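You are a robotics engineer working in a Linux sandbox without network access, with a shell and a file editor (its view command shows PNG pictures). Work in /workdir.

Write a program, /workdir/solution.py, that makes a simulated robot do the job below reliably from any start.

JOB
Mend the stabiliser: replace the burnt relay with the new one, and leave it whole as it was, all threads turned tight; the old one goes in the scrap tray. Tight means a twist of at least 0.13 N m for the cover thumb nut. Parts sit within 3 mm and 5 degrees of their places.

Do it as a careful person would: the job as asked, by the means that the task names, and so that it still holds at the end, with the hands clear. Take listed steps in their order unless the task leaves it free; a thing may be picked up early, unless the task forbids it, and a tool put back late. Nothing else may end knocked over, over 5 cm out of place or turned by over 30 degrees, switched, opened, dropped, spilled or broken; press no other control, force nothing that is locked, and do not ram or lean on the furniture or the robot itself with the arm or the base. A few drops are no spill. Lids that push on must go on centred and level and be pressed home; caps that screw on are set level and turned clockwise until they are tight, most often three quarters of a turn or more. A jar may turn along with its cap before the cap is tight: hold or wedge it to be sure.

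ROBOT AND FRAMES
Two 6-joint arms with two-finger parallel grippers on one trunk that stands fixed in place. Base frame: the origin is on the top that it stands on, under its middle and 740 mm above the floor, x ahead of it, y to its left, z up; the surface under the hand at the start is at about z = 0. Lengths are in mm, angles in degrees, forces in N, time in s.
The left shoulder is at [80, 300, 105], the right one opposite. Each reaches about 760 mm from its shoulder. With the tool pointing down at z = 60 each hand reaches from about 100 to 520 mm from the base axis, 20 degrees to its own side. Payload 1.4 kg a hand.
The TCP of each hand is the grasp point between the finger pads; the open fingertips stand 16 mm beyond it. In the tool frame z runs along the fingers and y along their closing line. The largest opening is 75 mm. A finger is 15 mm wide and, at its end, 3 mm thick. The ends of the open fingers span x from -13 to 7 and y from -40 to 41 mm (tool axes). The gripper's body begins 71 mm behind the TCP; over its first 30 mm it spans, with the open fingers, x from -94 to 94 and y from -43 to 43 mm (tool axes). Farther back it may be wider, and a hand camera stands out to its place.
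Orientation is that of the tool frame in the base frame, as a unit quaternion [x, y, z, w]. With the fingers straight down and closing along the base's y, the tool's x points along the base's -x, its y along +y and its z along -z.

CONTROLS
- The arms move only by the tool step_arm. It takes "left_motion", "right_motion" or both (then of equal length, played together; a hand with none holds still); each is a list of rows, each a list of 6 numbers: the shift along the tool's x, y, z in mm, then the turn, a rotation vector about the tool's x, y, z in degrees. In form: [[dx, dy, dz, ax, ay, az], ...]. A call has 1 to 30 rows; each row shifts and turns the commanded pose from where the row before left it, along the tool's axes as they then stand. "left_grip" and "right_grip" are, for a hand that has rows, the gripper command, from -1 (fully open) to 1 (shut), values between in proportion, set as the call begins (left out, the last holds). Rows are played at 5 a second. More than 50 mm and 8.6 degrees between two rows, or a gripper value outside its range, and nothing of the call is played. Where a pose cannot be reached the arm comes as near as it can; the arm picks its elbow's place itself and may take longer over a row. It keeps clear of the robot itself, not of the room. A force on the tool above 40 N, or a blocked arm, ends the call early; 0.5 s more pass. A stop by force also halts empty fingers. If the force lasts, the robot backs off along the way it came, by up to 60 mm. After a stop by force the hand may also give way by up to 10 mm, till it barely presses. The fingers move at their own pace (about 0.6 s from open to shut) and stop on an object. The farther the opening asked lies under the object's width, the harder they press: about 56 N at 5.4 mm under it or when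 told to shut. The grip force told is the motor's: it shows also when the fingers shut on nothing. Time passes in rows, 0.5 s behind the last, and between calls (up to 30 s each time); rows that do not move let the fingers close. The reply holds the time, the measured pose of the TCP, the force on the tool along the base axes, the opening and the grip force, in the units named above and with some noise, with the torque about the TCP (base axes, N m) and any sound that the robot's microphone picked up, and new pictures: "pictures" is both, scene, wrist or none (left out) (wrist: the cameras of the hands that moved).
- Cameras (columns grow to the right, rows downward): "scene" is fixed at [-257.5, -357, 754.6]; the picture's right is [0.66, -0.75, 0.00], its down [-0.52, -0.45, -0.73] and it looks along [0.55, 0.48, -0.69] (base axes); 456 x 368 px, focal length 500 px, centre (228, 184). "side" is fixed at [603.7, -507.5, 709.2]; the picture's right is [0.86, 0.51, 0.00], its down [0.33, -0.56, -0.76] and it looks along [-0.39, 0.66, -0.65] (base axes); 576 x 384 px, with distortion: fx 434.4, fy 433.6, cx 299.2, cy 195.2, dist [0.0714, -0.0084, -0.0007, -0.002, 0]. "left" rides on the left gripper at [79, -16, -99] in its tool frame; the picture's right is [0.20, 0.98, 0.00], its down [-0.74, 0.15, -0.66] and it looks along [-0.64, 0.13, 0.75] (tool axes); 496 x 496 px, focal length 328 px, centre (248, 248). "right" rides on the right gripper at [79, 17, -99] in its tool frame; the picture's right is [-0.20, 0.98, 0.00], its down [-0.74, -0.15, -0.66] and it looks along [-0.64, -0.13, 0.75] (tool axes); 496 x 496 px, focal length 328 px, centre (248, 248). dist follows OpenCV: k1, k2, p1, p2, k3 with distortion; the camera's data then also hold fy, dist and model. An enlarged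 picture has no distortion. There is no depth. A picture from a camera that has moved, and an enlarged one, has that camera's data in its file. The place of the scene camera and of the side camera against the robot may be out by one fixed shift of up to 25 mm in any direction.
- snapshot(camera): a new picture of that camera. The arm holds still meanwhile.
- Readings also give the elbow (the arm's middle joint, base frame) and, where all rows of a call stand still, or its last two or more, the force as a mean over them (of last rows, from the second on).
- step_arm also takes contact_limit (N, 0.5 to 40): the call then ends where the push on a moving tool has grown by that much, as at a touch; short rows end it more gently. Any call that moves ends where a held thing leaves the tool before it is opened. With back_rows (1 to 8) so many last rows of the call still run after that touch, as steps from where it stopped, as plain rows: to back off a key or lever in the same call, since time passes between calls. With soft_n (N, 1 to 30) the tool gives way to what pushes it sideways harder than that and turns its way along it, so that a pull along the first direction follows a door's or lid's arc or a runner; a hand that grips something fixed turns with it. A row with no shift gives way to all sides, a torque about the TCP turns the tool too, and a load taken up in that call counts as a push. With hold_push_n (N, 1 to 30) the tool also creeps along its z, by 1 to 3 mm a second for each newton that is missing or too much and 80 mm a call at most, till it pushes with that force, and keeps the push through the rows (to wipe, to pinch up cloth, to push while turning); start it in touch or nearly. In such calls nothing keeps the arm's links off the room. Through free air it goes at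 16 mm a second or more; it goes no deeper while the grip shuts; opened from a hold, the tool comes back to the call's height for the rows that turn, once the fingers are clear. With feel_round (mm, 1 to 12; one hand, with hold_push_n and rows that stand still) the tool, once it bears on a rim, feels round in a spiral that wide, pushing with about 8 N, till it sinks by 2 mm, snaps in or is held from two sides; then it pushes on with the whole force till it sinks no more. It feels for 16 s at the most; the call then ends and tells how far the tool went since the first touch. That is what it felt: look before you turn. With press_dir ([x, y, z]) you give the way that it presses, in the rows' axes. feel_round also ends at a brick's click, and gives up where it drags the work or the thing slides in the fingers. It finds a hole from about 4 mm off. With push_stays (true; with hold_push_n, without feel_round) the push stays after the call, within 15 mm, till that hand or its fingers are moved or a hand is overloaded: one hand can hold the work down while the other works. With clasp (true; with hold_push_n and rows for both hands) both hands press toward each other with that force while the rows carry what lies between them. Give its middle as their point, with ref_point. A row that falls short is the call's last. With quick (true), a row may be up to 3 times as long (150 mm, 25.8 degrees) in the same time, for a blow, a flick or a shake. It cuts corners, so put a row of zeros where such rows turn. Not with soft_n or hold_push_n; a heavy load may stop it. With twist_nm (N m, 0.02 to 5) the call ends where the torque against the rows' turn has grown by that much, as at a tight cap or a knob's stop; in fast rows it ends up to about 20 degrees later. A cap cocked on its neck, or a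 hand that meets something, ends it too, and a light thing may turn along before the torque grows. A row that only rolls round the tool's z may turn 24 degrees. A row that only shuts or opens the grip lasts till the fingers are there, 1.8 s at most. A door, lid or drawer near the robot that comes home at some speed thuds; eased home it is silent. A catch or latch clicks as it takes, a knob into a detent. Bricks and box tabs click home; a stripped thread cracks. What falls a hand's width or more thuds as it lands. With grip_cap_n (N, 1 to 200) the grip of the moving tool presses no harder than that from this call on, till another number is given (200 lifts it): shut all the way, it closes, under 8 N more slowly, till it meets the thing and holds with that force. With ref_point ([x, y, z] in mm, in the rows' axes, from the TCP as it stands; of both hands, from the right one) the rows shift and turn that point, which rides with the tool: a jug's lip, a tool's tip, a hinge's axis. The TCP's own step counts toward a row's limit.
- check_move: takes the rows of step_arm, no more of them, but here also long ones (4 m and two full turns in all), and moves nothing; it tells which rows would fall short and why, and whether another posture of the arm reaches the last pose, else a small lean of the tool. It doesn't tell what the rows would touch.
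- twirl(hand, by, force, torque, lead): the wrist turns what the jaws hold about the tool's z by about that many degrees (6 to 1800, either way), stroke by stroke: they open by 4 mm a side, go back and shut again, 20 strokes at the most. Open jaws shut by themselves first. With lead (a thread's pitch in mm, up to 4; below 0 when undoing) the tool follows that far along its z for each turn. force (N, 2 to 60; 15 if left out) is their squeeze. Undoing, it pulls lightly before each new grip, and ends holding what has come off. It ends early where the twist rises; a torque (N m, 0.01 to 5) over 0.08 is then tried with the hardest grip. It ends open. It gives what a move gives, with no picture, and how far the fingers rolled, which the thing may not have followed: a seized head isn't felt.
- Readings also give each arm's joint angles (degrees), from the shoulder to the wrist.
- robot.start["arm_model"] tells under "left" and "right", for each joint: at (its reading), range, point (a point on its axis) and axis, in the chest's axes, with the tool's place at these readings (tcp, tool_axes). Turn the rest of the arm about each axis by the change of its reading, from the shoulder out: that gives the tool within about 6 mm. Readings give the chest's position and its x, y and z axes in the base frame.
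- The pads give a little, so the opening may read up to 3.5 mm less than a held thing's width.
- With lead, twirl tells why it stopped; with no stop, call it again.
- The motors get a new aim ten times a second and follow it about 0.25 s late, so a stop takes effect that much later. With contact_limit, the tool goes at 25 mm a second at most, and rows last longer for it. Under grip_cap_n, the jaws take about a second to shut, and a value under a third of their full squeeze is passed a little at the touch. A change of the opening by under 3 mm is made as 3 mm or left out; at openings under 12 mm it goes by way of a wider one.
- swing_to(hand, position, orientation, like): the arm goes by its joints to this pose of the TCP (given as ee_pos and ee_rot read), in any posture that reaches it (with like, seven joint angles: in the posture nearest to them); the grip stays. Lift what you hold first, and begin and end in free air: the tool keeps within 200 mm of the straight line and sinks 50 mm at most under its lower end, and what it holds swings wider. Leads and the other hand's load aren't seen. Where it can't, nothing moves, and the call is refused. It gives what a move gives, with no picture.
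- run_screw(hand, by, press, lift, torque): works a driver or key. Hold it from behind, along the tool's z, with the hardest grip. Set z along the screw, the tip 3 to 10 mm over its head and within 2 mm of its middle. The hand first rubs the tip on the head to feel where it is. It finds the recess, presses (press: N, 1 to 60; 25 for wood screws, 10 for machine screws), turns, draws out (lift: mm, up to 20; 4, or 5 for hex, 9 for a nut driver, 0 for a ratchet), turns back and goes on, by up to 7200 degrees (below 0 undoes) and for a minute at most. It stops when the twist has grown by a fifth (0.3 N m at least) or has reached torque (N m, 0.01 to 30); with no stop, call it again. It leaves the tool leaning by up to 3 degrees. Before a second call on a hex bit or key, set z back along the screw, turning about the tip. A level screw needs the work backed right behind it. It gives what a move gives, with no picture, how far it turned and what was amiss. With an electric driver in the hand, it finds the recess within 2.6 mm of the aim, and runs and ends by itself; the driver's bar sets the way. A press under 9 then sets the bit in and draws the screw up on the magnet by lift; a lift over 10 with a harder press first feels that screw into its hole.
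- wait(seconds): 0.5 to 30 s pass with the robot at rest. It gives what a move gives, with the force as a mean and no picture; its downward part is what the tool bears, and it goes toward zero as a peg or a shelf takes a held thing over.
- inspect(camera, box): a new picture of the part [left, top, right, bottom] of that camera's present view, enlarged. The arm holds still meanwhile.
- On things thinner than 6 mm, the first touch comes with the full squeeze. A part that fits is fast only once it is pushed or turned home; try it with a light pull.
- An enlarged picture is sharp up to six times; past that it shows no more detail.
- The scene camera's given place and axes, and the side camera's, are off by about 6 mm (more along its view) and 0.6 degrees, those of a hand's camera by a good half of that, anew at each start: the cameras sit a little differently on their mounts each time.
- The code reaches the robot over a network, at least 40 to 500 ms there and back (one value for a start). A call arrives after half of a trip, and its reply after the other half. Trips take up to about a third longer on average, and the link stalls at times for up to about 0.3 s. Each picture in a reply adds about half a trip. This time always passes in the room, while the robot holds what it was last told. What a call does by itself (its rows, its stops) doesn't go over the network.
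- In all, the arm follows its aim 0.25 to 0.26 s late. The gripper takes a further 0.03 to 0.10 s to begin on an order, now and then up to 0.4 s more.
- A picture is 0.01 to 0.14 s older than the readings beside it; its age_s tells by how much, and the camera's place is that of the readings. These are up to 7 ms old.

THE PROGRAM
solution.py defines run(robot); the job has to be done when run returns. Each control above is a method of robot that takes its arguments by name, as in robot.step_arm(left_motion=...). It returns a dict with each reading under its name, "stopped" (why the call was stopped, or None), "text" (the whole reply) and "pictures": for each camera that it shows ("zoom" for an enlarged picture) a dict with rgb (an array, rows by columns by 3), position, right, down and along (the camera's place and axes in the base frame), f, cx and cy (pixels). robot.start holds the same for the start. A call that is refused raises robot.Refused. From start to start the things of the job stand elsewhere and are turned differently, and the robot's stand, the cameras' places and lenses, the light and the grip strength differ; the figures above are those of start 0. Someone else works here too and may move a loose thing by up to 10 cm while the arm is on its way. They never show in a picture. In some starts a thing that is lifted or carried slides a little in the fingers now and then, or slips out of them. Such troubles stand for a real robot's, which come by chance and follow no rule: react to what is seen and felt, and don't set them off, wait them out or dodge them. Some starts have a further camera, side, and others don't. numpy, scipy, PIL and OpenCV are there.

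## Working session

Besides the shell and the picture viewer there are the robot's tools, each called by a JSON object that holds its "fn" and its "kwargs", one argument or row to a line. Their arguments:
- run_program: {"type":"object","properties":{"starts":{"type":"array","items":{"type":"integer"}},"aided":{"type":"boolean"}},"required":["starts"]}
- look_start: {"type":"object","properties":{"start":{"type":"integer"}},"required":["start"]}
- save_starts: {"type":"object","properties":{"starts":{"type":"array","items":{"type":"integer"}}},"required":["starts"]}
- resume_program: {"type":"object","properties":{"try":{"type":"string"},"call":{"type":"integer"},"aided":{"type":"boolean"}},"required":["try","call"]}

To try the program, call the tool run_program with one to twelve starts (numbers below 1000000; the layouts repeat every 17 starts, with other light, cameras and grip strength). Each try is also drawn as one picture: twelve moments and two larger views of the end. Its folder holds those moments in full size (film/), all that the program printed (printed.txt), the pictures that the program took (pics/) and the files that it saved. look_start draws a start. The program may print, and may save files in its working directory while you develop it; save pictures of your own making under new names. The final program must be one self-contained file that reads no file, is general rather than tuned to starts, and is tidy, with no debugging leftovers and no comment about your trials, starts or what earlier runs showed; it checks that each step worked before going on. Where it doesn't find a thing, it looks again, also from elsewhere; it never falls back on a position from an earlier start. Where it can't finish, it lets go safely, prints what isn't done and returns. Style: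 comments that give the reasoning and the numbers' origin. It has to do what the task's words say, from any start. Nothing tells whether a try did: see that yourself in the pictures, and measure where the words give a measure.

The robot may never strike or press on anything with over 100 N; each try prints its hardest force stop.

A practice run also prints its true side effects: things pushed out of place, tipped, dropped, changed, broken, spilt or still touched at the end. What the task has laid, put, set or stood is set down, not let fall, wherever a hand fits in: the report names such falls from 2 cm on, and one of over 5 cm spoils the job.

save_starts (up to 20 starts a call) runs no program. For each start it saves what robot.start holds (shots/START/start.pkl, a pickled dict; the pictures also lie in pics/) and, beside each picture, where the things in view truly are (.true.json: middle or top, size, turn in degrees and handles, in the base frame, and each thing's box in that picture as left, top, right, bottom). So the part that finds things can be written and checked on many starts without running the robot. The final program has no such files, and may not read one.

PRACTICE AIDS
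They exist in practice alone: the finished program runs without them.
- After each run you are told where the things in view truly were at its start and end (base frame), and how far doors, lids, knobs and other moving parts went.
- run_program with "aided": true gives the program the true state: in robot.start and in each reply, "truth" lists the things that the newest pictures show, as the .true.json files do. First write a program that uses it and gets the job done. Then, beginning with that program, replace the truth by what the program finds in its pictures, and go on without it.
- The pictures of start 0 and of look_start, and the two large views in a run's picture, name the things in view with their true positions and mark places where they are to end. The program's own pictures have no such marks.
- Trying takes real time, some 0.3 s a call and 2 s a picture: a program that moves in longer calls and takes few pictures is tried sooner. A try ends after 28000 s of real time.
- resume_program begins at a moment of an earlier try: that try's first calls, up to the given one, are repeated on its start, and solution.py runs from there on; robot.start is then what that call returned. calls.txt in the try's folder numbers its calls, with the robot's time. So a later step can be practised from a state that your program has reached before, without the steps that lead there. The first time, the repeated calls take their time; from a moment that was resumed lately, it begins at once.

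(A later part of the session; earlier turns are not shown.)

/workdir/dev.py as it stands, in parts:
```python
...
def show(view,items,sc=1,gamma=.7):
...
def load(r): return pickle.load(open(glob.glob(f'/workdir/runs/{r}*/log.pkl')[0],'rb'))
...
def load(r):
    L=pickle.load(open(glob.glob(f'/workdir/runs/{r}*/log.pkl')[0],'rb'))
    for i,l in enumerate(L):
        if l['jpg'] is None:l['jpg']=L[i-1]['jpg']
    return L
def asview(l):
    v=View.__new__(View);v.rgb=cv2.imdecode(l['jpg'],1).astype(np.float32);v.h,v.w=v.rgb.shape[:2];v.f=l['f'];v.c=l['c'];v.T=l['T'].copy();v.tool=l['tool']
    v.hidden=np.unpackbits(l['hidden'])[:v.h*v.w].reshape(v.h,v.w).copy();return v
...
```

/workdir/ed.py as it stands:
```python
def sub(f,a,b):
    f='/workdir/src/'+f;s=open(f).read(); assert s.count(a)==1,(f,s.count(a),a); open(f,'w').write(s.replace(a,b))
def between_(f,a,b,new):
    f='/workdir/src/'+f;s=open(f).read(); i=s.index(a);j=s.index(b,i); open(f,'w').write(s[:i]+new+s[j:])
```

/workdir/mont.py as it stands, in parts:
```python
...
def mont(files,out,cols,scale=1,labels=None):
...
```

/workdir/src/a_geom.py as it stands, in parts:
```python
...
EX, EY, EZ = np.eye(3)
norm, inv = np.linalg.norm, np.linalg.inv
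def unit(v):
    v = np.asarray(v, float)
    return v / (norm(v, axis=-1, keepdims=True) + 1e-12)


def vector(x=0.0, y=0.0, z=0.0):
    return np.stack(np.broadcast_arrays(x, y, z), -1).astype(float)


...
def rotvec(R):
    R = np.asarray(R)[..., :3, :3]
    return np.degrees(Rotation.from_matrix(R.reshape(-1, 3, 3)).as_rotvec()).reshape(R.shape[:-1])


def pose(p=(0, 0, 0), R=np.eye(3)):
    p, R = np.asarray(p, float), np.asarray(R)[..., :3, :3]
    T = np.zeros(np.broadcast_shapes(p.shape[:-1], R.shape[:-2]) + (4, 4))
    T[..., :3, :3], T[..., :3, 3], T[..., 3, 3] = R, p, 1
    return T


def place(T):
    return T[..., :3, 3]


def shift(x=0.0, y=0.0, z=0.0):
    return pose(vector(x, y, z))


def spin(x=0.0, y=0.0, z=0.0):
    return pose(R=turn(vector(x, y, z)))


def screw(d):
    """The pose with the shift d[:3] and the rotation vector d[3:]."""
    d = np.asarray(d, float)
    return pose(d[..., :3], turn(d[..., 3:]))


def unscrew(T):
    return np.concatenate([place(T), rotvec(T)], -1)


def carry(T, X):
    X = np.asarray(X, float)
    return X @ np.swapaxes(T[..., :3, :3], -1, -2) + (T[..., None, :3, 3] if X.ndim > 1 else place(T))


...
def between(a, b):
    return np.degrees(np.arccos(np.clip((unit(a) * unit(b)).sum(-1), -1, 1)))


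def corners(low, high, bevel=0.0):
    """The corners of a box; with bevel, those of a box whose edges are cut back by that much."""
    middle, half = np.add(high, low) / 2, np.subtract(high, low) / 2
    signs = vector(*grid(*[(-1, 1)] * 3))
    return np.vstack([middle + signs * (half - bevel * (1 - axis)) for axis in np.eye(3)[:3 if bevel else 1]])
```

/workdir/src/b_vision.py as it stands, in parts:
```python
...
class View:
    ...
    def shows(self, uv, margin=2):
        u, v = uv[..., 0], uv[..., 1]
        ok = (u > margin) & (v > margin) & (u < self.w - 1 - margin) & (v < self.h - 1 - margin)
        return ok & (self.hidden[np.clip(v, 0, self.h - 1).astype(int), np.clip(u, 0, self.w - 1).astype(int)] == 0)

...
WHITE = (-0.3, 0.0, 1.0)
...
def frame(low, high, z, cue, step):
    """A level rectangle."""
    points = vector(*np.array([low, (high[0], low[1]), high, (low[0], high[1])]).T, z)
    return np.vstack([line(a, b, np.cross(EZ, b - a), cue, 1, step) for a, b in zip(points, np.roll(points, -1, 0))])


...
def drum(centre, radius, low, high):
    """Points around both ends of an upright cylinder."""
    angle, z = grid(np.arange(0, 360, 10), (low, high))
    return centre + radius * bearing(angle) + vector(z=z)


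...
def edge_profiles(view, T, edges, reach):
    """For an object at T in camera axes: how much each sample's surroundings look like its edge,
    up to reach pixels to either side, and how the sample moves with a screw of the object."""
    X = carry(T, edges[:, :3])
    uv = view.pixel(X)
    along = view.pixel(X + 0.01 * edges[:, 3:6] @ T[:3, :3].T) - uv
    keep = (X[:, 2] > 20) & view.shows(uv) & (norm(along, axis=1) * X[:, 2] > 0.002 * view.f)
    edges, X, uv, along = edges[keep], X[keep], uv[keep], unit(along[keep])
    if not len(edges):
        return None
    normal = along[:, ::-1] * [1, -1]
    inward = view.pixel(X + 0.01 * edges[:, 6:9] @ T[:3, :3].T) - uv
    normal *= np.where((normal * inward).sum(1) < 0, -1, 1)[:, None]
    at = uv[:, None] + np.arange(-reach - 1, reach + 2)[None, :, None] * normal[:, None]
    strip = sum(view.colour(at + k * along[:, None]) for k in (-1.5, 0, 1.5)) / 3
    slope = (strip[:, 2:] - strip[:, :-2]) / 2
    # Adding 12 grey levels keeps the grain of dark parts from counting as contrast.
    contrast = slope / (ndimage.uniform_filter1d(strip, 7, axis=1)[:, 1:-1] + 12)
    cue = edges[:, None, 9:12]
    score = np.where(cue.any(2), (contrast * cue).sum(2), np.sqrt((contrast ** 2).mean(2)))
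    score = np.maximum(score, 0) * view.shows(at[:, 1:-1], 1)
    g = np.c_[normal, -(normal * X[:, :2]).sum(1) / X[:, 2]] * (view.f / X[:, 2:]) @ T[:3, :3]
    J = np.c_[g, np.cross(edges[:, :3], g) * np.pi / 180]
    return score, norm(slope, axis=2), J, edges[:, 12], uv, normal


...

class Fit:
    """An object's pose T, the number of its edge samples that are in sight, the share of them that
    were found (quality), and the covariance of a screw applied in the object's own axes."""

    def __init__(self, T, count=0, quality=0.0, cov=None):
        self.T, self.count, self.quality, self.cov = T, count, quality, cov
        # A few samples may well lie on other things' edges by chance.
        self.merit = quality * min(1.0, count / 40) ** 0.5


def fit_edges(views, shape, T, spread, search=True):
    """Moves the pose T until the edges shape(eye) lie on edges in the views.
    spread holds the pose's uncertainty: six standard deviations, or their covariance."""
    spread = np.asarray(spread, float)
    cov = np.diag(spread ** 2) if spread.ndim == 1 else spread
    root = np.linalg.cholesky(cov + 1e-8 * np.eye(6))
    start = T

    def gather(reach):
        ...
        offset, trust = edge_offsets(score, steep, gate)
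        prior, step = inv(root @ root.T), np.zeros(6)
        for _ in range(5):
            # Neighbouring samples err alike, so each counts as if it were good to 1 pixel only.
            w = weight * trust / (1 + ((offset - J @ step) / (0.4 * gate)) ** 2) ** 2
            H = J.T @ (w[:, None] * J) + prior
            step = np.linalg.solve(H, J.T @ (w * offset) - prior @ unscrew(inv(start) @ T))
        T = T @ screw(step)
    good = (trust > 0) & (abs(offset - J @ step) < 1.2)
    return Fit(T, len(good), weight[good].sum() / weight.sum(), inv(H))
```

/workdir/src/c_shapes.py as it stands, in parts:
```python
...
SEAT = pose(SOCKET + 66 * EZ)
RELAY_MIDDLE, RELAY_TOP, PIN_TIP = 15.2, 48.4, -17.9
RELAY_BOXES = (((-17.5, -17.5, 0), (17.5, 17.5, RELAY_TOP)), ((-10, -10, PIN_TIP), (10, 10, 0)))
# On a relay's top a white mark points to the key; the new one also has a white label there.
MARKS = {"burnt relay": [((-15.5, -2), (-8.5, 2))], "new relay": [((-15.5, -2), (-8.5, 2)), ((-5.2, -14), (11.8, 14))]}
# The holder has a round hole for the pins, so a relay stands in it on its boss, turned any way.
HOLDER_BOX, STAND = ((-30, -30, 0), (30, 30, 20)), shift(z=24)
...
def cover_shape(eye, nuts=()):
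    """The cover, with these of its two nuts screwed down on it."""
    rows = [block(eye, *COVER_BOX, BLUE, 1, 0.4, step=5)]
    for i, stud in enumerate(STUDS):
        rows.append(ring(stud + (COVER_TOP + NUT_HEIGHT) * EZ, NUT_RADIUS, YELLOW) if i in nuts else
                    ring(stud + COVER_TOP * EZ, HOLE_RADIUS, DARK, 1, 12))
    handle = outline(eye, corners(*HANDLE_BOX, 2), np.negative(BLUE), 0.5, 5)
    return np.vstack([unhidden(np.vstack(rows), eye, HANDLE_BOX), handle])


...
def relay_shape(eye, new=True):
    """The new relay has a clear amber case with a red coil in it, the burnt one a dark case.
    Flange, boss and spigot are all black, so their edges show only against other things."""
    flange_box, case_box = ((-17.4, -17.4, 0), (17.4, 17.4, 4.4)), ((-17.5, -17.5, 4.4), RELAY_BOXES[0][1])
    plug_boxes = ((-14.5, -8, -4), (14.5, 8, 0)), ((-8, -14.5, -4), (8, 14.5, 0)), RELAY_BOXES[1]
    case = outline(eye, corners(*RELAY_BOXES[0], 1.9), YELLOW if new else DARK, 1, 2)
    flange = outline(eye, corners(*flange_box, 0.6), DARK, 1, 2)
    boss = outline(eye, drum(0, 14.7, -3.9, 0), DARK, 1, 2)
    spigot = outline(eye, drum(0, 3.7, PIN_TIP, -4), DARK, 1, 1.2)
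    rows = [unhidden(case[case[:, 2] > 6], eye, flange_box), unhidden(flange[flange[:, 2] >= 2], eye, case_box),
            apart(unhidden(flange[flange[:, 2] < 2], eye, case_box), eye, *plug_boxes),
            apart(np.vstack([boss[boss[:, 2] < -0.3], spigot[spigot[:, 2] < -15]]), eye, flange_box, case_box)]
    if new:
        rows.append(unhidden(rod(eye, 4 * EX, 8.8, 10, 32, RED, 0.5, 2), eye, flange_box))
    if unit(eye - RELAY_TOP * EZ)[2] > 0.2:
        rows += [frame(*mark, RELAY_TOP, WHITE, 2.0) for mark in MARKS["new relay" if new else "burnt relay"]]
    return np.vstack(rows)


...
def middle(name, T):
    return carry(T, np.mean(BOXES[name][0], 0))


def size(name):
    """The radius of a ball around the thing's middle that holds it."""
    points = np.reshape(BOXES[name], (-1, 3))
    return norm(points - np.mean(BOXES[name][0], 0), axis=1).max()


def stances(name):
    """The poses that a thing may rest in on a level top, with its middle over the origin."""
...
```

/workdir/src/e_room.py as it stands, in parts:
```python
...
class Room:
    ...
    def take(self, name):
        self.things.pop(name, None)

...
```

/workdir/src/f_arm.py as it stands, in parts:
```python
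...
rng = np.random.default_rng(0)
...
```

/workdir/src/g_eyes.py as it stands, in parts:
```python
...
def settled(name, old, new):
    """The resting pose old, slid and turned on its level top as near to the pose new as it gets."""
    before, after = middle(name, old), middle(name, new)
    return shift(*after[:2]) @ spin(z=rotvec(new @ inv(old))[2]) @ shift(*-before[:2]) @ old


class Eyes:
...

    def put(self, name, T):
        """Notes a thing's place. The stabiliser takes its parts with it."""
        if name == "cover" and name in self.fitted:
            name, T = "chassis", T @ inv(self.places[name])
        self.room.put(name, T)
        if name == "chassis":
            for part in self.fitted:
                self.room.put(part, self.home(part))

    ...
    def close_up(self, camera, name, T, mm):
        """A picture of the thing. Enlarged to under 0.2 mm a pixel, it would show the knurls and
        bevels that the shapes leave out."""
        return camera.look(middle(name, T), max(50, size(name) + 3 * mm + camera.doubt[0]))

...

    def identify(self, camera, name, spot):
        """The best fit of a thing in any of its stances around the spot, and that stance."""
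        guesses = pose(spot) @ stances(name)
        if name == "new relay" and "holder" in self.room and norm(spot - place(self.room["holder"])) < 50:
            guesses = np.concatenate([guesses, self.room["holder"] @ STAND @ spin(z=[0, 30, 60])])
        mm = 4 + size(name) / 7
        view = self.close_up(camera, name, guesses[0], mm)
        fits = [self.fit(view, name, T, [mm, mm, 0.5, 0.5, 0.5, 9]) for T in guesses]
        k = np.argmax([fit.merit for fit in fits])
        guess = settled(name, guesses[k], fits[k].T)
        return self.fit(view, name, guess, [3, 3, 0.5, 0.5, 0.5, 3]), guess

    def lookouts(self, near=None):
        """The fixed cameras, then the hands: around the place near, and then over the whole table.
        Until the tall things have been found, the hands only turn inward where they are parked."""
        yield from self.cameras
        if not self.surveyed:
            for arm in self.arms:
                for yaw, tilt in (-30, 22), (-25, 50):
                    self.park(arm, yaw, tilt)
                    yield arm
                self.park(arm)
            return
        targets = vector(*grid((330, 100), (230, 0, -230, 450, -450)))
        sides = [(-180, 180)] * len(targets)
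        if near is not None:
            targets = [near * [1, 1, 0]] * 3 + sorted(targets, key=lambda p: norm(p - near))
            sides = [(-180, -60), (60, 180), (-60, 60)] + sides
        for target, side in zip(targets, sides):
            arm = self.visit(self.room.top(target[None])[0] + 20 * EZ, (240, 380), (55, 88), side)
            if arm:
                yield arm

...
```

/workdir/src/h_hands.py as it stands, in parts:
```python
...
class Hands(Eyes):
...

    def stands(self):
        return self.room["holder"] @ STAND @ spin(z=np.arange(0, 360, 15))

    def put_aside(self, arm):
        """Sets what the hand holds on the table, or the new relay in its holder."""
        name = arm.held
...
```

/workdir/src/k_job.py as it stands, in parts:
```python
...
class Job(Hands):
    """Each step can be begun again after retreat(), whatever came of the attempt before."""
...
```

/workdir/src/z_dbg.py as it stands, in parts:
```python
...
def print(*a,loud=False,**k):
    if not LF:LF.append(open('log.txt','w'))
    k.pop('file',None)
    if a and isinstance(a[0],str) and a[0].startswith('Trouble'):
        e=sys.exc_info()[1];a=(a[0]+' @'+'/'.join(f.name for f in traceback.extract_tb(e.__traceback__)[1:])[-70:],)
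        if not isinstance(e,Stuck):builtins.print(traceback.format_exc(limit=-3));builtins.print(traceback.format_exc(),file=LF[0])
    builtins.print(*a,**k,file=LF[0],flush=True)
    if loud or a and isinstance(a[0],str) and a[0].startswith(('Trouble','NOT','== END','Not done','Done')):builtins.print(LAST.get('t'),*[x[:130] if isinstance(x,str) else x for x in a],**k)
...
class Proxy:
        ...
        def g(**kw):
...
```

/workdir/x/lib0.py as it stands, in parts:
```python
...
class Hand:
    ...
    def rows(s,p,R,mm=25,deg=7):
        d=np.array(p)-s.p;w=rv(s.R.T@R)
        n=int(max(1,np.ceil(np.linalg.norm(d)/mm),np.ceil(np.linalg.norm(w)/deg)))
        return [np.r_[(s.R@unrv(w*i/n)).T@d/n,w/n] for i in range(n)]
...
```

```bash
cd /workdir && sed -n '/== 8/,$p' runs/040_start67/log.txt | cut -c1-220 | head -50;  awk '$2>=640 && $2<=690' runs/040_start67/steps.txt | sed 's/| .* joints allow[^/]*//' | cut -c1-200
```

```text
== 8 plug the new relay in call 394 t 633.2 real 667
   [147] identify left new relay [ 83.9 168.1  -0. ] 0.75 162
   [148] plug/examine/study/confirm new relay 0.69 162 [-0.  -1.2  0.1  0.1 -0.  -0.1]
  move new relay right b90 [ -0. -22.  26.] [  94.8 -114.3   17.5]
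   [149] plug/fetch/pick/confirm new relay 0.7 182 [ 1.3 -0.2  1.9  0.1 -0.8 -0.1]
   lower plug/fetch/pick (1.5, 6) [-1.1 -0.1  2.2] [12.6 -5.2 46.7] [ 2.3 -5.7 -1.1]
Trouble: the new relay was in the fingers' way. @plug/fetch/pick
   [165] identify scene new relay [ 80. 164.   0.] 0.8 202
  found new relay 692.8 [ 84.1 169.4  17.5] -179 truth ([94.0, 168.0, 18.0], 178.0, 90)
   [181] identify left new relay [ 84.1 169.4  -0. ] 0.72 168
   [182] recover/study/confirm new relay 0.68 170 [ 0.  -0.9 -0.2  0.2  0.  -0.1]
   [198] identify left new relay [ 84.1 168.2  -0. ] 0.68 167
   [199] plug/examine/study/confirm new relay 0.68 167 [ 0.1 -0.9 -0.2  0.1 -0.  -0.1]
  move new relay right b90 [ -0. -22.  26.] [ 213.2 -492.4   17.5]
   [200] plug/fetch/pick/confirm new relay 0.65 201 [ 0.1 -1.6  1.6  0.1 -0.4  0.1]
Trouble: the right arm would meet the robot's body. @plug/fetch/pick/w/lower
   bear r/retreat/ease/_lean r [ 81.5 168.9  72.4] [ 1.1 -1.5  0.2] [ 1.2 -0.3 -0.4] 49.9 [-1.3]
   [216] identify left new relay [ 83.1 168.3  -0. ] 0.74 150
   [217] plug/examine/study/confirm new relay 0.82 160 [ 0.  -1.1 -0.1  0.  -0.  -0.1]
  move new relay right b80 [ -0.  -21.7  29.8] [  94.8 -114.3   17.5]
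   [218] plug/fetch/pick/confirm new relay 0.7 177 [ 0.7 -0.9  0.2 -0.1 -0.3  0.1]
   lower plug/fetch/pick (1.5, 6) [ 0.  -0.1  3.8] [ 20.5 -15.3  42.9] [ 1.4 -6.1 -1.2]
Trouble: the new relay was in the fingers' way. @plug/fetch/pick
   [234] identify scene new relay [ 80. 164.   0.] 0.82 202
  found new relay 792.4 [ 84.  169.5  17.5] -179 truth ([94.0, 168.0, 18.0], 178.0, 90)
   [250] identify left new relay [ 84.  169.5  -0. ] 0.74 141
   [251] recover/study/confirm new relay 0.72 141 [ 0.  -1.2 -0.1  0.   0.   0.1]
   [267] identify left new relay [ 83.7 168.4  -0. ] 0.75 122
   [268] plug/examine/study/confirm new relay 0.8 122 [ 0.  -1.3 -0.   0.   0.   0.1]
  move new relay right b80 [ -0.  -21.7  29.8] [115.  -97.4  17.5]
   [269] plug/fetch/pick/confirm new relay 0.51 208 [-0.1 -1.1  0.1 -0.  -0.5  0.2]
Trouble: the right arm would meet the robot's body. @plug/fetch/pick/w/lower
   bear r/retreat/ease/_lean r [ 78.4 168.2  72.9] [0.7 0.9 2.9] [ 0.9 -1.   0.1] 49.9 [-1.2]
   [285] identify left new relay [ 84.1 168.2  -0. ] 0.74 172
   [286] plug/examine/study/confirm new relay 0.84 172 [ 0.  -1.6 -0.1 -0.1  0.   0. ]
  move new relay right b100 [ -0.  -21.7  22.2] [  94.8 -114.3   17.5]
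   [287] plug/fetch/pick/confirm new relay 0.78 182 [ 0.9 -0.5  0.7  0.5 -0.3  0.1]
Trouble: the right arm would meet the robot's body. @plug/fetch/pick/w/lower
NOT DONE plug the new relay in
   bear p/retreat/ease/_lean r [ 85.7 164.3  76.8] [-0.8 -8.6 -2.3] [ 0.1 -0.6 -0.2] 49.9 [-0.9]
396 640.3 plug/examine/study/visit/go/rest l n1 p[239.1, 361.5, 229.4] f[0.2, -1.2, -0.6] o74.7 q[-18 -23   0  98  82  91  -1] 
397 642.3 plug/examine/study/visit/go l n6 p[201.2, 250.1, 146.0] f[0.6, 0.7, 1.4] o74.7 q[  2 -16   0 115  84  76   4] 
398 644.2 plug/examine/study/visit/go l n6 p[128.8, 196.1, 114.2] f[0.4, 0.6, 1.2] o74.7 q[ 18  -9   0 127  84  65   9] 
401 649.2 plug/fetch/pick/park/go l n6 p[221.4, 275.3, 161.6] f[-1.6, -1.9, -2.9] o74.7 q[ -3 -17   0 111  83  80   4] 
402 651.1 plug/fetch/pick/park/go l n6 p[241.7, 360.8, 231.0] f[0.3, -2.2, -1.1] o74.7 q[-18 -22   0  98  82  91  -1] 
403 652.2 plug/fetch/pick/go/rest r n1 p[244.4, -353.3, 226.3] f[1.2, -0.4, 0.2] o49.9 q[-16 -19   0  96  85  90   2] 
404 654.3 plug/fetch/pick/go r n7 p[304.1, -279.9, 222.6] f[-3.8, -0.7, -4.0] o49.9 q[  8  -5   0  86  85  90 -18] 
405 656.5 plug/fetch/pick/go r n7 p[339.2, -157.1, 201.5] f[-2.2, -2.8, -3.5] o49.9 q[ 32  10   0  75  85  89 -39] 
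406 658.6 plug/fetch/pick/go r n7 p[296.8, -9.2, 165.3] f[-3.9, -5.7, -3.9] o49.9 q[ 56  24   0  66  85  89 -60] 
407 660.6 plug/fetch/pick/go r n6 p[194.2, 102.9, 121.2] f[-0.5, -4.4, -1.0] o49.9 q[ 77  36   0  57  85  88 -78] 
408 662.5 plug/fetch/pick/go r n6 p[103.8, 150.0, 89.8] f[1.5, -8.9, -2.5] o49.9 q[ 89  45   0  50  86  88 -89] / the right forearm leant on something, up to 7 N
410 663.7 plug/fetch/pick/move r n2 p[103.7, 149.9, 89.9] f[1.9, -8.9, -2.1] o49.9 q[ 89  45   0  50  86  88 -89] / the right forearm leant on something, up to 6 N
411 664.6 plug/fetch/pick/move r n2 p[103.7, 149.9, 89.9] f[1.9, -8.5, -2.0] o49.9 q[ 89  45   0  50  86  88 -89] / the left upper arm leant on something, up to 6 N
412 665.6 plug/fetch/pick/lower r n1 p[103.7, 149.8, 89.9] f[2.3, -8.7, -1.6] o49.9 q[ 89  45   0  50  86  88 -89] / the left upper arm leant on something, up to 6 N
413 666.5 plug/fetch/pick/lower r n1 p[103.4, 150.2, 89.9] f[2.0, -5.0, -0.8] o49.9 q[ 89  45   0  50  86  88 -89] / the right forearm leant on something, up to 6 N
414 667.4 plug/fetch/pick/lower r n1 p[103.4, 150.2, 89.9] f[2.0, -4.7, -0.1] o49.9 q[ 89  45   0  50  86  88 -89] / the right forearm leant on something, up to 7 N
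415 668.3 plug/fetch/pick/lower r n1 p[103.4, 150.2, 89.9] f[2.7, -5.0, -0.3] o49.9 q[ 89  45   0  50  86  88 -89] / the right forearm leant on something, up to 7 N
416 669.2 plug/fetch/pick/lower r n1 p[103.4, 150.2, 89.9] f[2.2, -5.5, -0.4] o49.9 q[ 89  45   0  50  86  88 -89] / the left upper arm leant on something, up to 7 N
417 670.1 plug/fetch/pick/lower r n1 p[103.4, 150.1, 89.9] f[1.8, -5.0, -0.3] o49.9 q[ 89  45   0  50  86  88 -89] / the left upper arm leant on something, up to 7 N
418 671.0 plug/fetch/pick/lower r n1 p[103.3, 150.1, 89.9] f[1.9, -4.5, -0.6] o49.9 q[ 89  45   0  50  86  88 -89] / the left upper arm leant on something, up to 7 N
419 672.0 plug/fetch/pick/lower r n1 p[103.3, 150.1, 90.0] f[1.8, -4.9, 0.4] o49.9 q[ 89  45   0  50  86  88 -89] / the left upper arm leant on something, up to 7 N
420 672.9 plug/fetch/pick/lower r n1 p[103.3, 150.1, 90.0] f[2.3, -4.3, -0.9] o49.9 q[ 89  45   0  50  86  88 -89] / the left upper arm leant on something, up to 7 N
421 673.8 plug/fetch/pick/lower r n1 p[103.3, 150.0, 90.0] f[1.7, -5.2, 0.2] o49.9 q[ 89  45   0  50  86  88 -89] / the left upper arm leant on something, up to 7 N
422 674.7 plug/fetch/pick/lower r n1 p[103.3, 150.0, 90.0] f[2.3, -5.7, -1.1] o49.9 q[ 89  45   0  50  87  88 -89] / the left upper arm leant on something, up to 7 N
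423 676.0 recover/retreat/rest l n3 p[241.9, 361.1, 232.8] f[1.0, -0.5, 0.2] o74.7 q[-18 -23   0  97  82  91  -1] / the left upper arm leant on something, up to 7 N
424 677.5 recover/retreat/rest r n3 p[102.9, 149.7, 89.8] f[2.5, -6.9, -1.6] o60.1 q[ 89  45   0  50  87  88 -89] / the left upper arm leant on something, up to 7 N
425 679.0 recover/retreat/lift/move l n4 p[244.0, 361.8, 271.8] f[-0.4, 0.3, -3.2] o74.7 q[-17 -22   0  88  86  91   0] / the left upper arm leant on something, up to 7 N
426 680.7 recover/retreat/lift/move r n4 p[92.6, 158.2, 116.8] f[0.1, 5.1, 2.6] o60.1 q[ 90  35   0  60  76  87 -89] / the right forearm leant on something, up to 8 N
427 682.5 recover/retreat/park_both/park/go l n5 p[241.6, 360.0, 233.6] f[2.0, 0.7, 2.5] o74.7 q[-18 -22   0  97  83  91   0] 
428 684.7 recover/retreat/park_both/park/go r n7 p[251.4, 54.9, 161.3] f[2.7, 6.6, 2.9] o60.1 q[ 66  23   0  69  77  88 -70] 
429 686.9 recover/retreat/park_both/park/go r n7 p[328.9, -97.5, 196.1] f[4.8, 3.1, 2.7] o60.1 q[ 42  10   0  77  80  88 -49] 
430 689.0 recover/retreat/park_both/park/go r n7 p[325.2, -233.6, 217.6] f[0.7, -0.4, 1.4] o60.1 q[ 18  -2   0  85  82  89 -28] 
```

```bash
cd /workdir && grep -H "slipped\|left the tool" runs/0*/log.txt | cut -c1-210; for f in $(grep -l "slipped" runs/0*/log.txt); do d=$(dirname $f); echo $d; [ -f $d/steps.txt ] && grep -B2 "left the tool" $d/steps.txt | cut -c1-130; done
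```

```text
runs/039_start46/log.txt:   ! 460.8 stopped in row 5 (right hand): the held thing left the tool; the commanded pose is now the measured one thud take_cover_off/put_aside/set_down/carry_over/go
runs/039_start46/log.txt:Trouble: the cover slipped out of the fingers.
runs/039_start46/log.txt:   ! 748.5 stopped in row 7 (left hand): the held thing left the tool; the commanded pose is now the measured one  plug/insert/carry_over/go
runs/039_start46/log.txt:Trouble: the new relay slipped out of the fingers.
runs/040_start62/log.txt:   ! 952.8 stopped in row 5 (right hand): the held thing left the tool; the commanded pose is now the measured one  screw_on/stroke/roll
runs/040_start64/log.txt:   ! 427.9 stopped in row 3 (right hand): the held thing left the tool; the commanded pose is now the measured one  take_cover_off/fetch/lift/move
runs/040_start64/log.txt:Trouble: the cover slipped out of the fingers. @take_cover_off/fetch/lift/move/follow/trace/play
runs/039_start46
266 456.6 take_cover_off/put_aside/set_down/carry_over/go r n7 p[434.0, -159.7, 226.5] f[3.2, 1.6, 0.3] o13.7 q[ 16  16   0  65  7
267 458.6 take_cover_off/put_aside/set_down/carry_over/go r n6 p[478.3, -283.9, 196.9] f[-4.0, 1.2, -6.8] o13.7 q[ -2  17   0  71 
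268 460.8 take_cover_off/put_aside/set_down/carry_over/go r n6 p[490.5, -385.9, 188.9] f[0.1, 0.8, 0.6] o0.0 q[-15  18   0  73  58
--
457 744.7 plug/fetch/lift/move l n2 p[226.0, 210.5, 83.2] f[-0.7, 0.7, -3.4] o34.2 q[ 31 -17   0 127  63  82 -43] | left joints al
458 745.8 plug/fetch/lift/move l n2 p[226.3, 209.7, 97.2] f[-0.7, 1.2, -3.2] o34.2 q[ 31 -17   0 124  67  82 -43] | left joints al
459 748.5 plug/insert/carry_over/go l n11 p[250.2, 187.5, 145.3] f[0.0, -0.4, 0.9] o0.0 q[ 31 -10   0 108  73  84 -27] | left join
runs/040_start64
279 425.3 take_cover_off/fetch/lift/move r n2 p[214.1, 43.9, 166.5] f[-1.8, -2.6, -8.7] o13.9 q[ 61   6   0  91  55  73 -26] | rig
280 426.3 take_cover_off/fetch/lift/move r n2 p[211.1, 39.3, 181.9] f[-1.3, -2.8, -6.6] o13.9 q[ 61   6   0  88  59  73 -26] | rig
281 427.9 take_cover_off/fetch/lift/move r n3 p[218.9, 53.3, 217.2] f[0.2, -0.8, 0.2] o0.0 q[ 61   6   0  81  60  73 -26] | right 
```

```bash
cd /workdir && cat x/bench.py; cat x/b5.py; grep -h "leant" runs/0[34]*/steps.txt | sed 's/.*\/ \(the [a-z ]* leant\)/\1/' | sort | uniq -c | sort -rn | head; grep -l leant runs/0[34]*/steps.txt
```

```text
from dev import *
import pickle,json,time
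def job_for(n,seed=0,opened=True):
    S=pickle.load(open(f'shots/{n}/start.pkl','rb'))
    class R: start=S
    j=Job(R);r=np.random.default_rng(seed);t={}
    for f in glob.glob(f'shots/{n}/pics/*.true.json'):
        for x in json.load(open(f))['things']:t[x['name']]=x
    P=lambda k,dy=90:shift(*t[k]['centre'][:2])@spin(z=t[k]['yaw']+dy)
    j.put('chassis',P('voltage stabiliser'))
    j.put('tray',P('scrap tray'));j.put('holder',P('relay holder') if 'relay holder' in t else j.room['chassis']@shift(-30,200))
    j.put_leaflet(P('leaflet')@shift(-94)@LEAFLET_LEAN,6)
    REL={0:(359,175,20),1:(7,127,-131),2:(22,-100,-1),3:(355,173,133),4:(314,220,80),5:(327,178,161),6:(44,100,-78),7:(229,220,128),8:(329,-51,-89),9:(303,280,1),10:(263,338,153),11:(109,83,164),12:(104,117,0),13:(284,257,-14),14:(321,210,156),15:(131,231,-5),16:(94,168,178)}[n]
    j.put('new relay',shift(*REL[:2])@spin(z=REL[2]-90)@stances('new relay')[0])
    j.surveyed=True
    for a in j.arms:
        if seed:a.set_errors(r.normal(size=11)*[0.5, 0.5, 0.5, 2, 1.5, 2.5, 1.2, 1.2, 1.2, 0.25, 0.4])
        a.q=a.solve(a.facing(a.base + 190 * bearing(a.mirror * 18) + 230 * EZ, 22))[0];a.read=a.forward(a.q)
    if opened:
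        for k in('cover',*NUTS):j.fitted.discard(k);j.room.take(k)
        j.places['new relay']=SEAT
    return j,t
def gs(g):return f'b{between(g[:3,2],-EZ):.0f} {place(g).round()}'
exec(open('x/bench.py').read())
import time,sys
from multiprocessing import Pool
def one(n):
    o=[f'L{n}'];t0=time.time()
    j,t=job_for(n,n+1,False)
    j.spare_a_place();o.append(f'spared {j.spared[:2]}')
    j,t=job_for(n,n+1)
    try:
        if n>=0:raise Stuck("-")
        a,g,press,f=j.plan_pull();o.append(f'pull {a.side[0]} {gs(g)} f{f:.0f} tray {j.tray_costs(a,g[None])[1].min():.1f} ({time.time()-t0:.0f}s)')
    except Stuck as e:o.append(str(e))
    j.fitted.discard('burnt relay');j.room.take('burnt relay')
    for _ in range(5):
        t0=time.time()
        try:a,g,stop=j.next_move('new relay',j.socket_toll)
        except Stuck as e:o.append(str(e));break
        q=a.solve(j.room['new relay']@g)[0]
        o.append(f'{a.side[0]} {gs(g)} own{a.own_gap(q,50,("arms",)):.0f} -> {None if stop is None else place(stop).round()} ({time.time()-t0:.0f}s)')
        if stop is None:break
        j.room.put('new relay',stop)
    return ' | '.join(o)
for r in Pool(2).map(one,range(17)):print(r)
     11 the left upper arm leant on something, up to 5 N
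     10 the left upper arm leant on something, up to 7 N
      3 the right forearm leant on something, up to 7 N
      3 the left upper arm leant on something, up to 6 N
      2 the right forearm leant on something, up to 6 N
      2 the right forearm leant on something, up to 4 N
      2 the left upper arm leant on something, up to 4 N
      1 the right forearm leant on something, up to 8 N
      1 the right forearm leant on something, up to 5 N
runs/040_start67/steps.txt
```

```bash
cd /workdir && cp -r src old/src_040 && python3 - <<'E'
exec(open('/workdir/ed.py').read())
sub('b_vision.py','''    keep = (X[:, 2] > 20) & view.shows(uv) & (norm(along, axis=1) * X[:, 2] > 0.002 * view.f)
    edges, X, uv, along = edges[keep], X[keep], uv[keep], unit(along[keep])
''','''    # An edge that runs away from the camera counts for as much of its length as shows.
    shown = np.minimum(norm(along, axis=1) * X[:, 2] / (0.01 * view.f), 1)
    keep = (X[:, 2] > 20) & view.shows(uv) & (shown > 0.2)
    edges, X, uv, along, shown = edges[keep], X[keep], uv[keep], unit(along[keep]), shown[keep]
''')
sub('b_vision.py','J, edges[:, 12], uv, normal','J, edges[:, 12] * shown, uv, normal')
between_('b_vision.py','class Fit:','def fit_edges','''class Fit:
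    """An object's pose T, the weight of its edge samples that are in sight (count), the share of
    that which was found (quality), and the covariance of a screw applied in the object's own axes."""

    def __init__(self, T, count=0.0, quality=0.0, cov=None):
        self.T, self.count, self.quality, self.cov = T, count, quality, cov
        # A few samples may well lie on other things' edges, and a third of many do so by chance.
        self.merit = quality * min(1.0, count / 35) ** 0.5
        self.evidence = count * (quality - 0.35)


''')
sub('b_vision.py','''    good = (trust > 0) & (abs(offset - J @ step) < 1.2)
    return Fit(T, len(good), weight[good].sum() / weight.sum(), inv(H))''','''    # A sample counts as found within 1.2 pixels, or within the 0.4 mm that the shapes are good to.
    good = (trust > 0) & (abs(offset - J @ step) < np.maximum(1.2, 0.4 * norm(J[:, :3], axis=1)))
    return Fit(T, weight.sum(), weight[good].sum() / weight.sum(), inv(H))''')
sub('c_shapes.py','15.2, 48.4, -17.9','15.3, 48.6, -17.9')
sub('c_shapes.py','''MARKS = {"burnt relay": [((-15.5, -2), (-8.5, 2))], "new relay": [((-15.5, -2), (-8.5, 2)), ((-5.2, -14), (11.8, 14))]}''',
'''KEY_MARK, LABEL = ((-16, -2.05), (-8.9, 2.05)), ((-5.5, -14), (11.55, 14))
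MARKS = {"burnt relay": [KEY_MARK], "new relay": [KEY_MARK, LABEL]}''')
sub('c_shapes.py','corners(*RELAY_BOXES[0], 1.9)','corners(*RELAY_BOXES[0], 2)')
sub('c_shapes.py','drum(0, 14.7, -3.9, 0)','drum(0, 14.7, -4, 0)')
sub('c_shapes.py','''    if new:
        rows.append''','''    # The coil shows from the sides, except the key's.
    sight = unit(eye - 21 * EZ)
    if new and sight[0] > -0.6 and sight[2] < 0.7:
        rows.append''')
sub('c_shapes.py','frame(*mark, RELAY_TOP, WHITE, 2.0)','frame(*mark, RELAY_TOP + 0.4, WHITE, 2.0)')
E
cat ed.py; cat > x/id1.py <<'E'
exec(open('x/bench.py').read())
from multiprocessing import Pool
REL={0:(359,175,20),1:(7,127,-131),2:(22,-100,-1),3:(355,173,133),4:(314,220,80),5:(327,178,161),6:(44,100,-78),7:(229,220,128),8:(329,-51,-89),9:(303,280,1),10:(263,338,153),11:(109,83,164),12:(104,117,0),13:(284,257,-14),14:(321,210,156),15:(131,231,-5),16:(94,168,178)}
class Cam:
    def __init__(s,v,doubt):s.v=v;s.doubt=doubt;v.camera=s
    def look(s,*a):return s.v
def job_from(r,k):
    st=pickle.load(open(f'runs/{r}/states.pkl','rb'));st=st[min(k,max(st))]
    class R: start=st['start']
    j=Job(R);j.room.things=dict(st['things']);j.__dict__.update(st['more']);j.room.arms=[]
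    return j
def one(r):
    L=load(r);n=int(r.split('start')[1])%17;o=[]
    j=job_from(r,2);truth=shift(*REL[n][:2])@spin(z=REL[n][2]-90)@shift(y=10)@stances('new relay')[0]
    truth=j.room['new relay'];j.room.take('new relay');seen=set();g=np.random.default_rng(1)
    for i,l in enumerate(L):
        if 'identify:new relay' in l['tag'] and ('find_parts' in l['tag']) and (l['id'],l['t']) not in seen and norm(middle('new relay',l['guess'])-middle('new relay',truth))<40:
            seen.add((l['id'],l['t']));hand=l['tool'] is not None;res=[]
            for _ in range(2):
                c=Cam(asview(l),(1,.25) if hand else (2,.2))
                f,G=j.identify(c,'new relay',middle('new relay',truth)*[1,1,0]+np.r_[g.normal(size=2)*8,0])
                ok=between(G[:3,2],truth[:3,2])<10 and norm(middle('new relay',G)-middle('new relay',truth))<8
                res.append(f"{'ok' if ok else 'BAD'} {f.merit:.2f}/{f.count:.0f}")
            o.append(f"[{i}]{'H' if hand else 'F'} "+' '.join(res))
    return r[4:]+' '+' | '.join(o)
if __name__=='__main__':
  import os
  for r in Pool(2).map(one,[r for r in sorted(os.listdir('runs')) if r[:3] in('039','040') and os.path.exists(f'runs/{r}/states.pkl')]):print(r)
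E
time python3 -c "exec(open('x/id1.py').read())"
```

```text
def sub(f,a,b):
    f='/workdir/src/'+f;s=open(f).read(); assert s.count(a)==1,(f,s.count(a),a); open(f,'w').write(s.replace(a,b))
def between_(f,a,b,new):
    f='/workdir/src/'+f;s=open(f).read(); i=s.index(a);j=s.index(b,i); open(f,'w').write(s[:i]+new+s[j:])
start35 [59]F ok 0.86/117 ok 0.86/117 | [86]H ok 0.79/121 ok 0.80/121
start36 [70]F ok 0.91/63 ok 0.91/63 | [97]H ok 0.95/110 ok 0.95/110
start40 [59]F ok 0.75/138 BAD 0.39/152 | [75]F ok 0.87/104 ok 0.88/104 | [102]H ok 0.74/140 ok 0.74/140
start41 [59]F ok 0.54/115 ok 0.54/115 | [86]H ok 0.89/149 ok 0.89/149
start42 [59]F ok 0.95/57 ok 0.89/60 | [86]H ok 0.81/116 ok 0.81/116
start43 [68]F ok 0.82/140 ok 0.82/140 | [95]H ok 0.83/142 ok 0.85/142
start44 [59]F ok 0.90/108 ok 0.89/108 | [86]H ok 0.89/114 ok 0.89/114
start45 [59]F ok 0.95/152 ok 0.95/152 | [86]H ok 0.79/114 BAD 0.40/117
start46 [77]F BAD 0.86/138 BAD 0.89/138 | [104]H BAD 0.80/116 BAD 0.80/116
start47 [59]F ok 0.83/85 BAD 0.69/42 | [86]H BAD 0.55/89 ok 0.72/129
start49 [59]F ok 0.54/65 ok 0.55/66 | [75]F ok 0.79/156 ok 0.80/156 | [102]H ok 0.72/141 ok 0.72/141
start50 [91]H ok 0.76/115 ok 0.76/114 | [118]H ok 0.77/106 ok 0.77/106
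start51 [59]F ok 0.80/142 ok 0.80/142 | [86]H BAD 0.44/153 ok 0.82/139
start52 [59]F ok 0.79/142 ok 0.79/143 | [86]H ok 0.76/137 ok 0.76/137
start54 [77]F ok 0.79/60 ok 0.79/59 | [104]H ok 0.90/150 BAD 0.48/138
start55 [59]F ok 0.84/134 ok 0.84/134 | [86]H ok 0.65/137 ok 0.64/137
start56 [68]F ok 0.80/150 ok 0.80/150 | [95]H ok 0.92/153 ok 0.92/153
start58 [59]H ok 0.79/131 ok 0.79/131 | [86]H ok 0.87/149 ok 0.87/149
start60 [59]F ok 0.86/141 ok 0.86/141 | [86]H ok 0.77/143 ok 0.75/143
start62 [59]F ok 0.84/135 ok 0.84/135 | [86]H ok 0.81/114 ok 0.81/114
start63 [59]F ok 0.82/138 ok 0.82/138 | [75]F BAD 0.91/80 ok 0.94/98 | [102]H ok 0.82/113 ok 0.82/113
start64 [59]F ok 0.88/71 ok 0.90/69 | [86]H ok 0.78/136 ok 0.78/136 | [180]H BAD 0.46/109 ok 0.72/142
start65 [68]F ok 0.75/152 ok 0.75/152 | [95]H ok 0.90/145 ok 0.90/145
start67 [59]F ok 0.88/153 ok 0.88/153 | [86]H ok 0.77/131 ok 0.77/131
real	2m9.262s
user	4m14.433s
sys	0m0.635s
```

```bash
cd /workdir && python3 - <<'E'
exec(open('/workdir/ed.py').read())
between_('g_eyes.py','    def identify(','    def lookouts(','''    def identify(self, camera, name, spot):
        """The best fit of a thing in any of its stances around the spot, and the pose that it then
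        rests in. The search misses now and then, so a poor one is made again around its best."""
        mm, tried = 4 + size(name) / 7, []
        view = self.close_up(camera, name, pose(spot) @ stances(name)[0], mm)
        for _ in range(3):
            guesses = pose(spot) @ spin(z=rng.uniform(-10, 10)) @ stances(name)
            if name == "new relay" and "holder" in self.room and norm(spot - place(self.room["holder"])) < 50:
                guesses = np.concatenate([guesses, self.stands()[:6:2]])
            tried += [(self.fit(view, name, T, [mm, mm, 0.5, 0.5, 0.5, 9]), T) for T in guesses]
            fit, guess = max(tried, key=lambda pair: pair[0].evidence)
            guess = settled(name, guess, fit.T)
            fit = self.fit(view, name, guess, [3, 3, 0.5, 0.5, 0.5, 3])
            if fit.merit > 0.7 and fit.count > 2 * size(name):
                break
            spot = vector(*(middle(name, guess)[:2] + rng.normal(size=2) * mm / 2), spot[2])
        return fit, settled(name, guess, fit.T)

    def tumbled(self, view, name, guesses):
        """The best fit of a thing that has fallen and may lean on others at any slant. Poses are
        drawn around the guesses, and then ever nearer around those that fit best."""
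        centre, fits = pose(middle(name, np.eye(4))), [Fit(T) for T in guesses]
        for scale in 1.0, 0.8, 0.5, 0.25:
            spread = scale * np.repeat([8 + size(name) / 8, 14], 3)
            drawn = [fits[k % len(fits)].T @ centre @ screw(rng.normal(size=6) * spread) @ inv(centre) for k in range(32)]
            fits += [self.fit(view, name, T, spread / 2) for T in drawn]
            fits = sorted(fits, key=lambda fit: -fit.evidence)[:5]
        return self.fit(view, name, fits[0].T, [2] * 6)

''')
sub('h_hands.py','''    def stands(self):
        return self.room["holder"] @ STAND @ spin(z=np.arange(0, 360, 15))

''','')
sub('g_eyes.py','''    def put(self, name, T):
        """Notes''','''    def stands(self):
        return self.room["holder"] @ STAND @ spin(z=np.arange(0, 360, 15))

    def put(self, name, T):
        """Notes''')
E
cat > x/id2.py <<'E'
exec(open('x/id1.py').read().split("def one")[0])
r='040_start64';L=load(r);j=job_from(r,5);print(j.fitted,list(j.room.things),unscrew(j.room['cover']) if 'cover' in j.room else None)
j.room.take('cover');ims=[];lab=[]
for i in (217,226,253,262,271,289,307):
    v=asview(L[i]);Cam(v,(1,.25) if v.tool is not None else (2,.2));t0=time.time()
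    G=shift(218,53)@spin(z=0)@shift(z=np.array([0,20,40,60]))
    f=j.tumbled(v,'cover',G)
    print(i,round(f.merit,2),round(f.count),carry(f.T,[0,0,99]),rotvec(f.T),round(time.time()-t0,1))
    ims.append(show(v,[(cover_shape,f.T)]));lab.append(f'{i} {f.merit:.2f}')
mont(ims,'v/a.png',4,.7,lab)
E
python3 -c "exec(open('x/id2.py').read())"
```

```text
{'burnt relay'} ['foot', 'mast', 'left', 'right', 'chassis', 'burnt relay', 'leaflet', 'holder', 'tray', 'new relay', 'first nut', 'second nut', 'cover'] [208.83  76.98  75.55   3.86  -1.67   0.24]
217 0.71 188 [201.71  51.4  116.02] [ 5.64 -2.05  1.71] 7.9
226 0.56 178 [203.97  45.28 112.23] [ 4.98 -1.75  1.45] 7.8
253 0.95 129 [196.95  51.11 119.47] [ 5.75 -1.49  1.97] 5.8
262 0.94 179 [198.04  51.85 114.62] [ 5.87 -1.39  1.34] 7.5
271 0.95 162 [200.67  49.62 115.95] [ 5.49 -1.64  1.66] 6.9
289 0.84 82 [197.62  50.46 116.08] [ 5.84 -1.93  1.87] 5.3
307 0.77 29 [208.68  50.58 112.79] [4.65 9.17 3.14] 3.6
```

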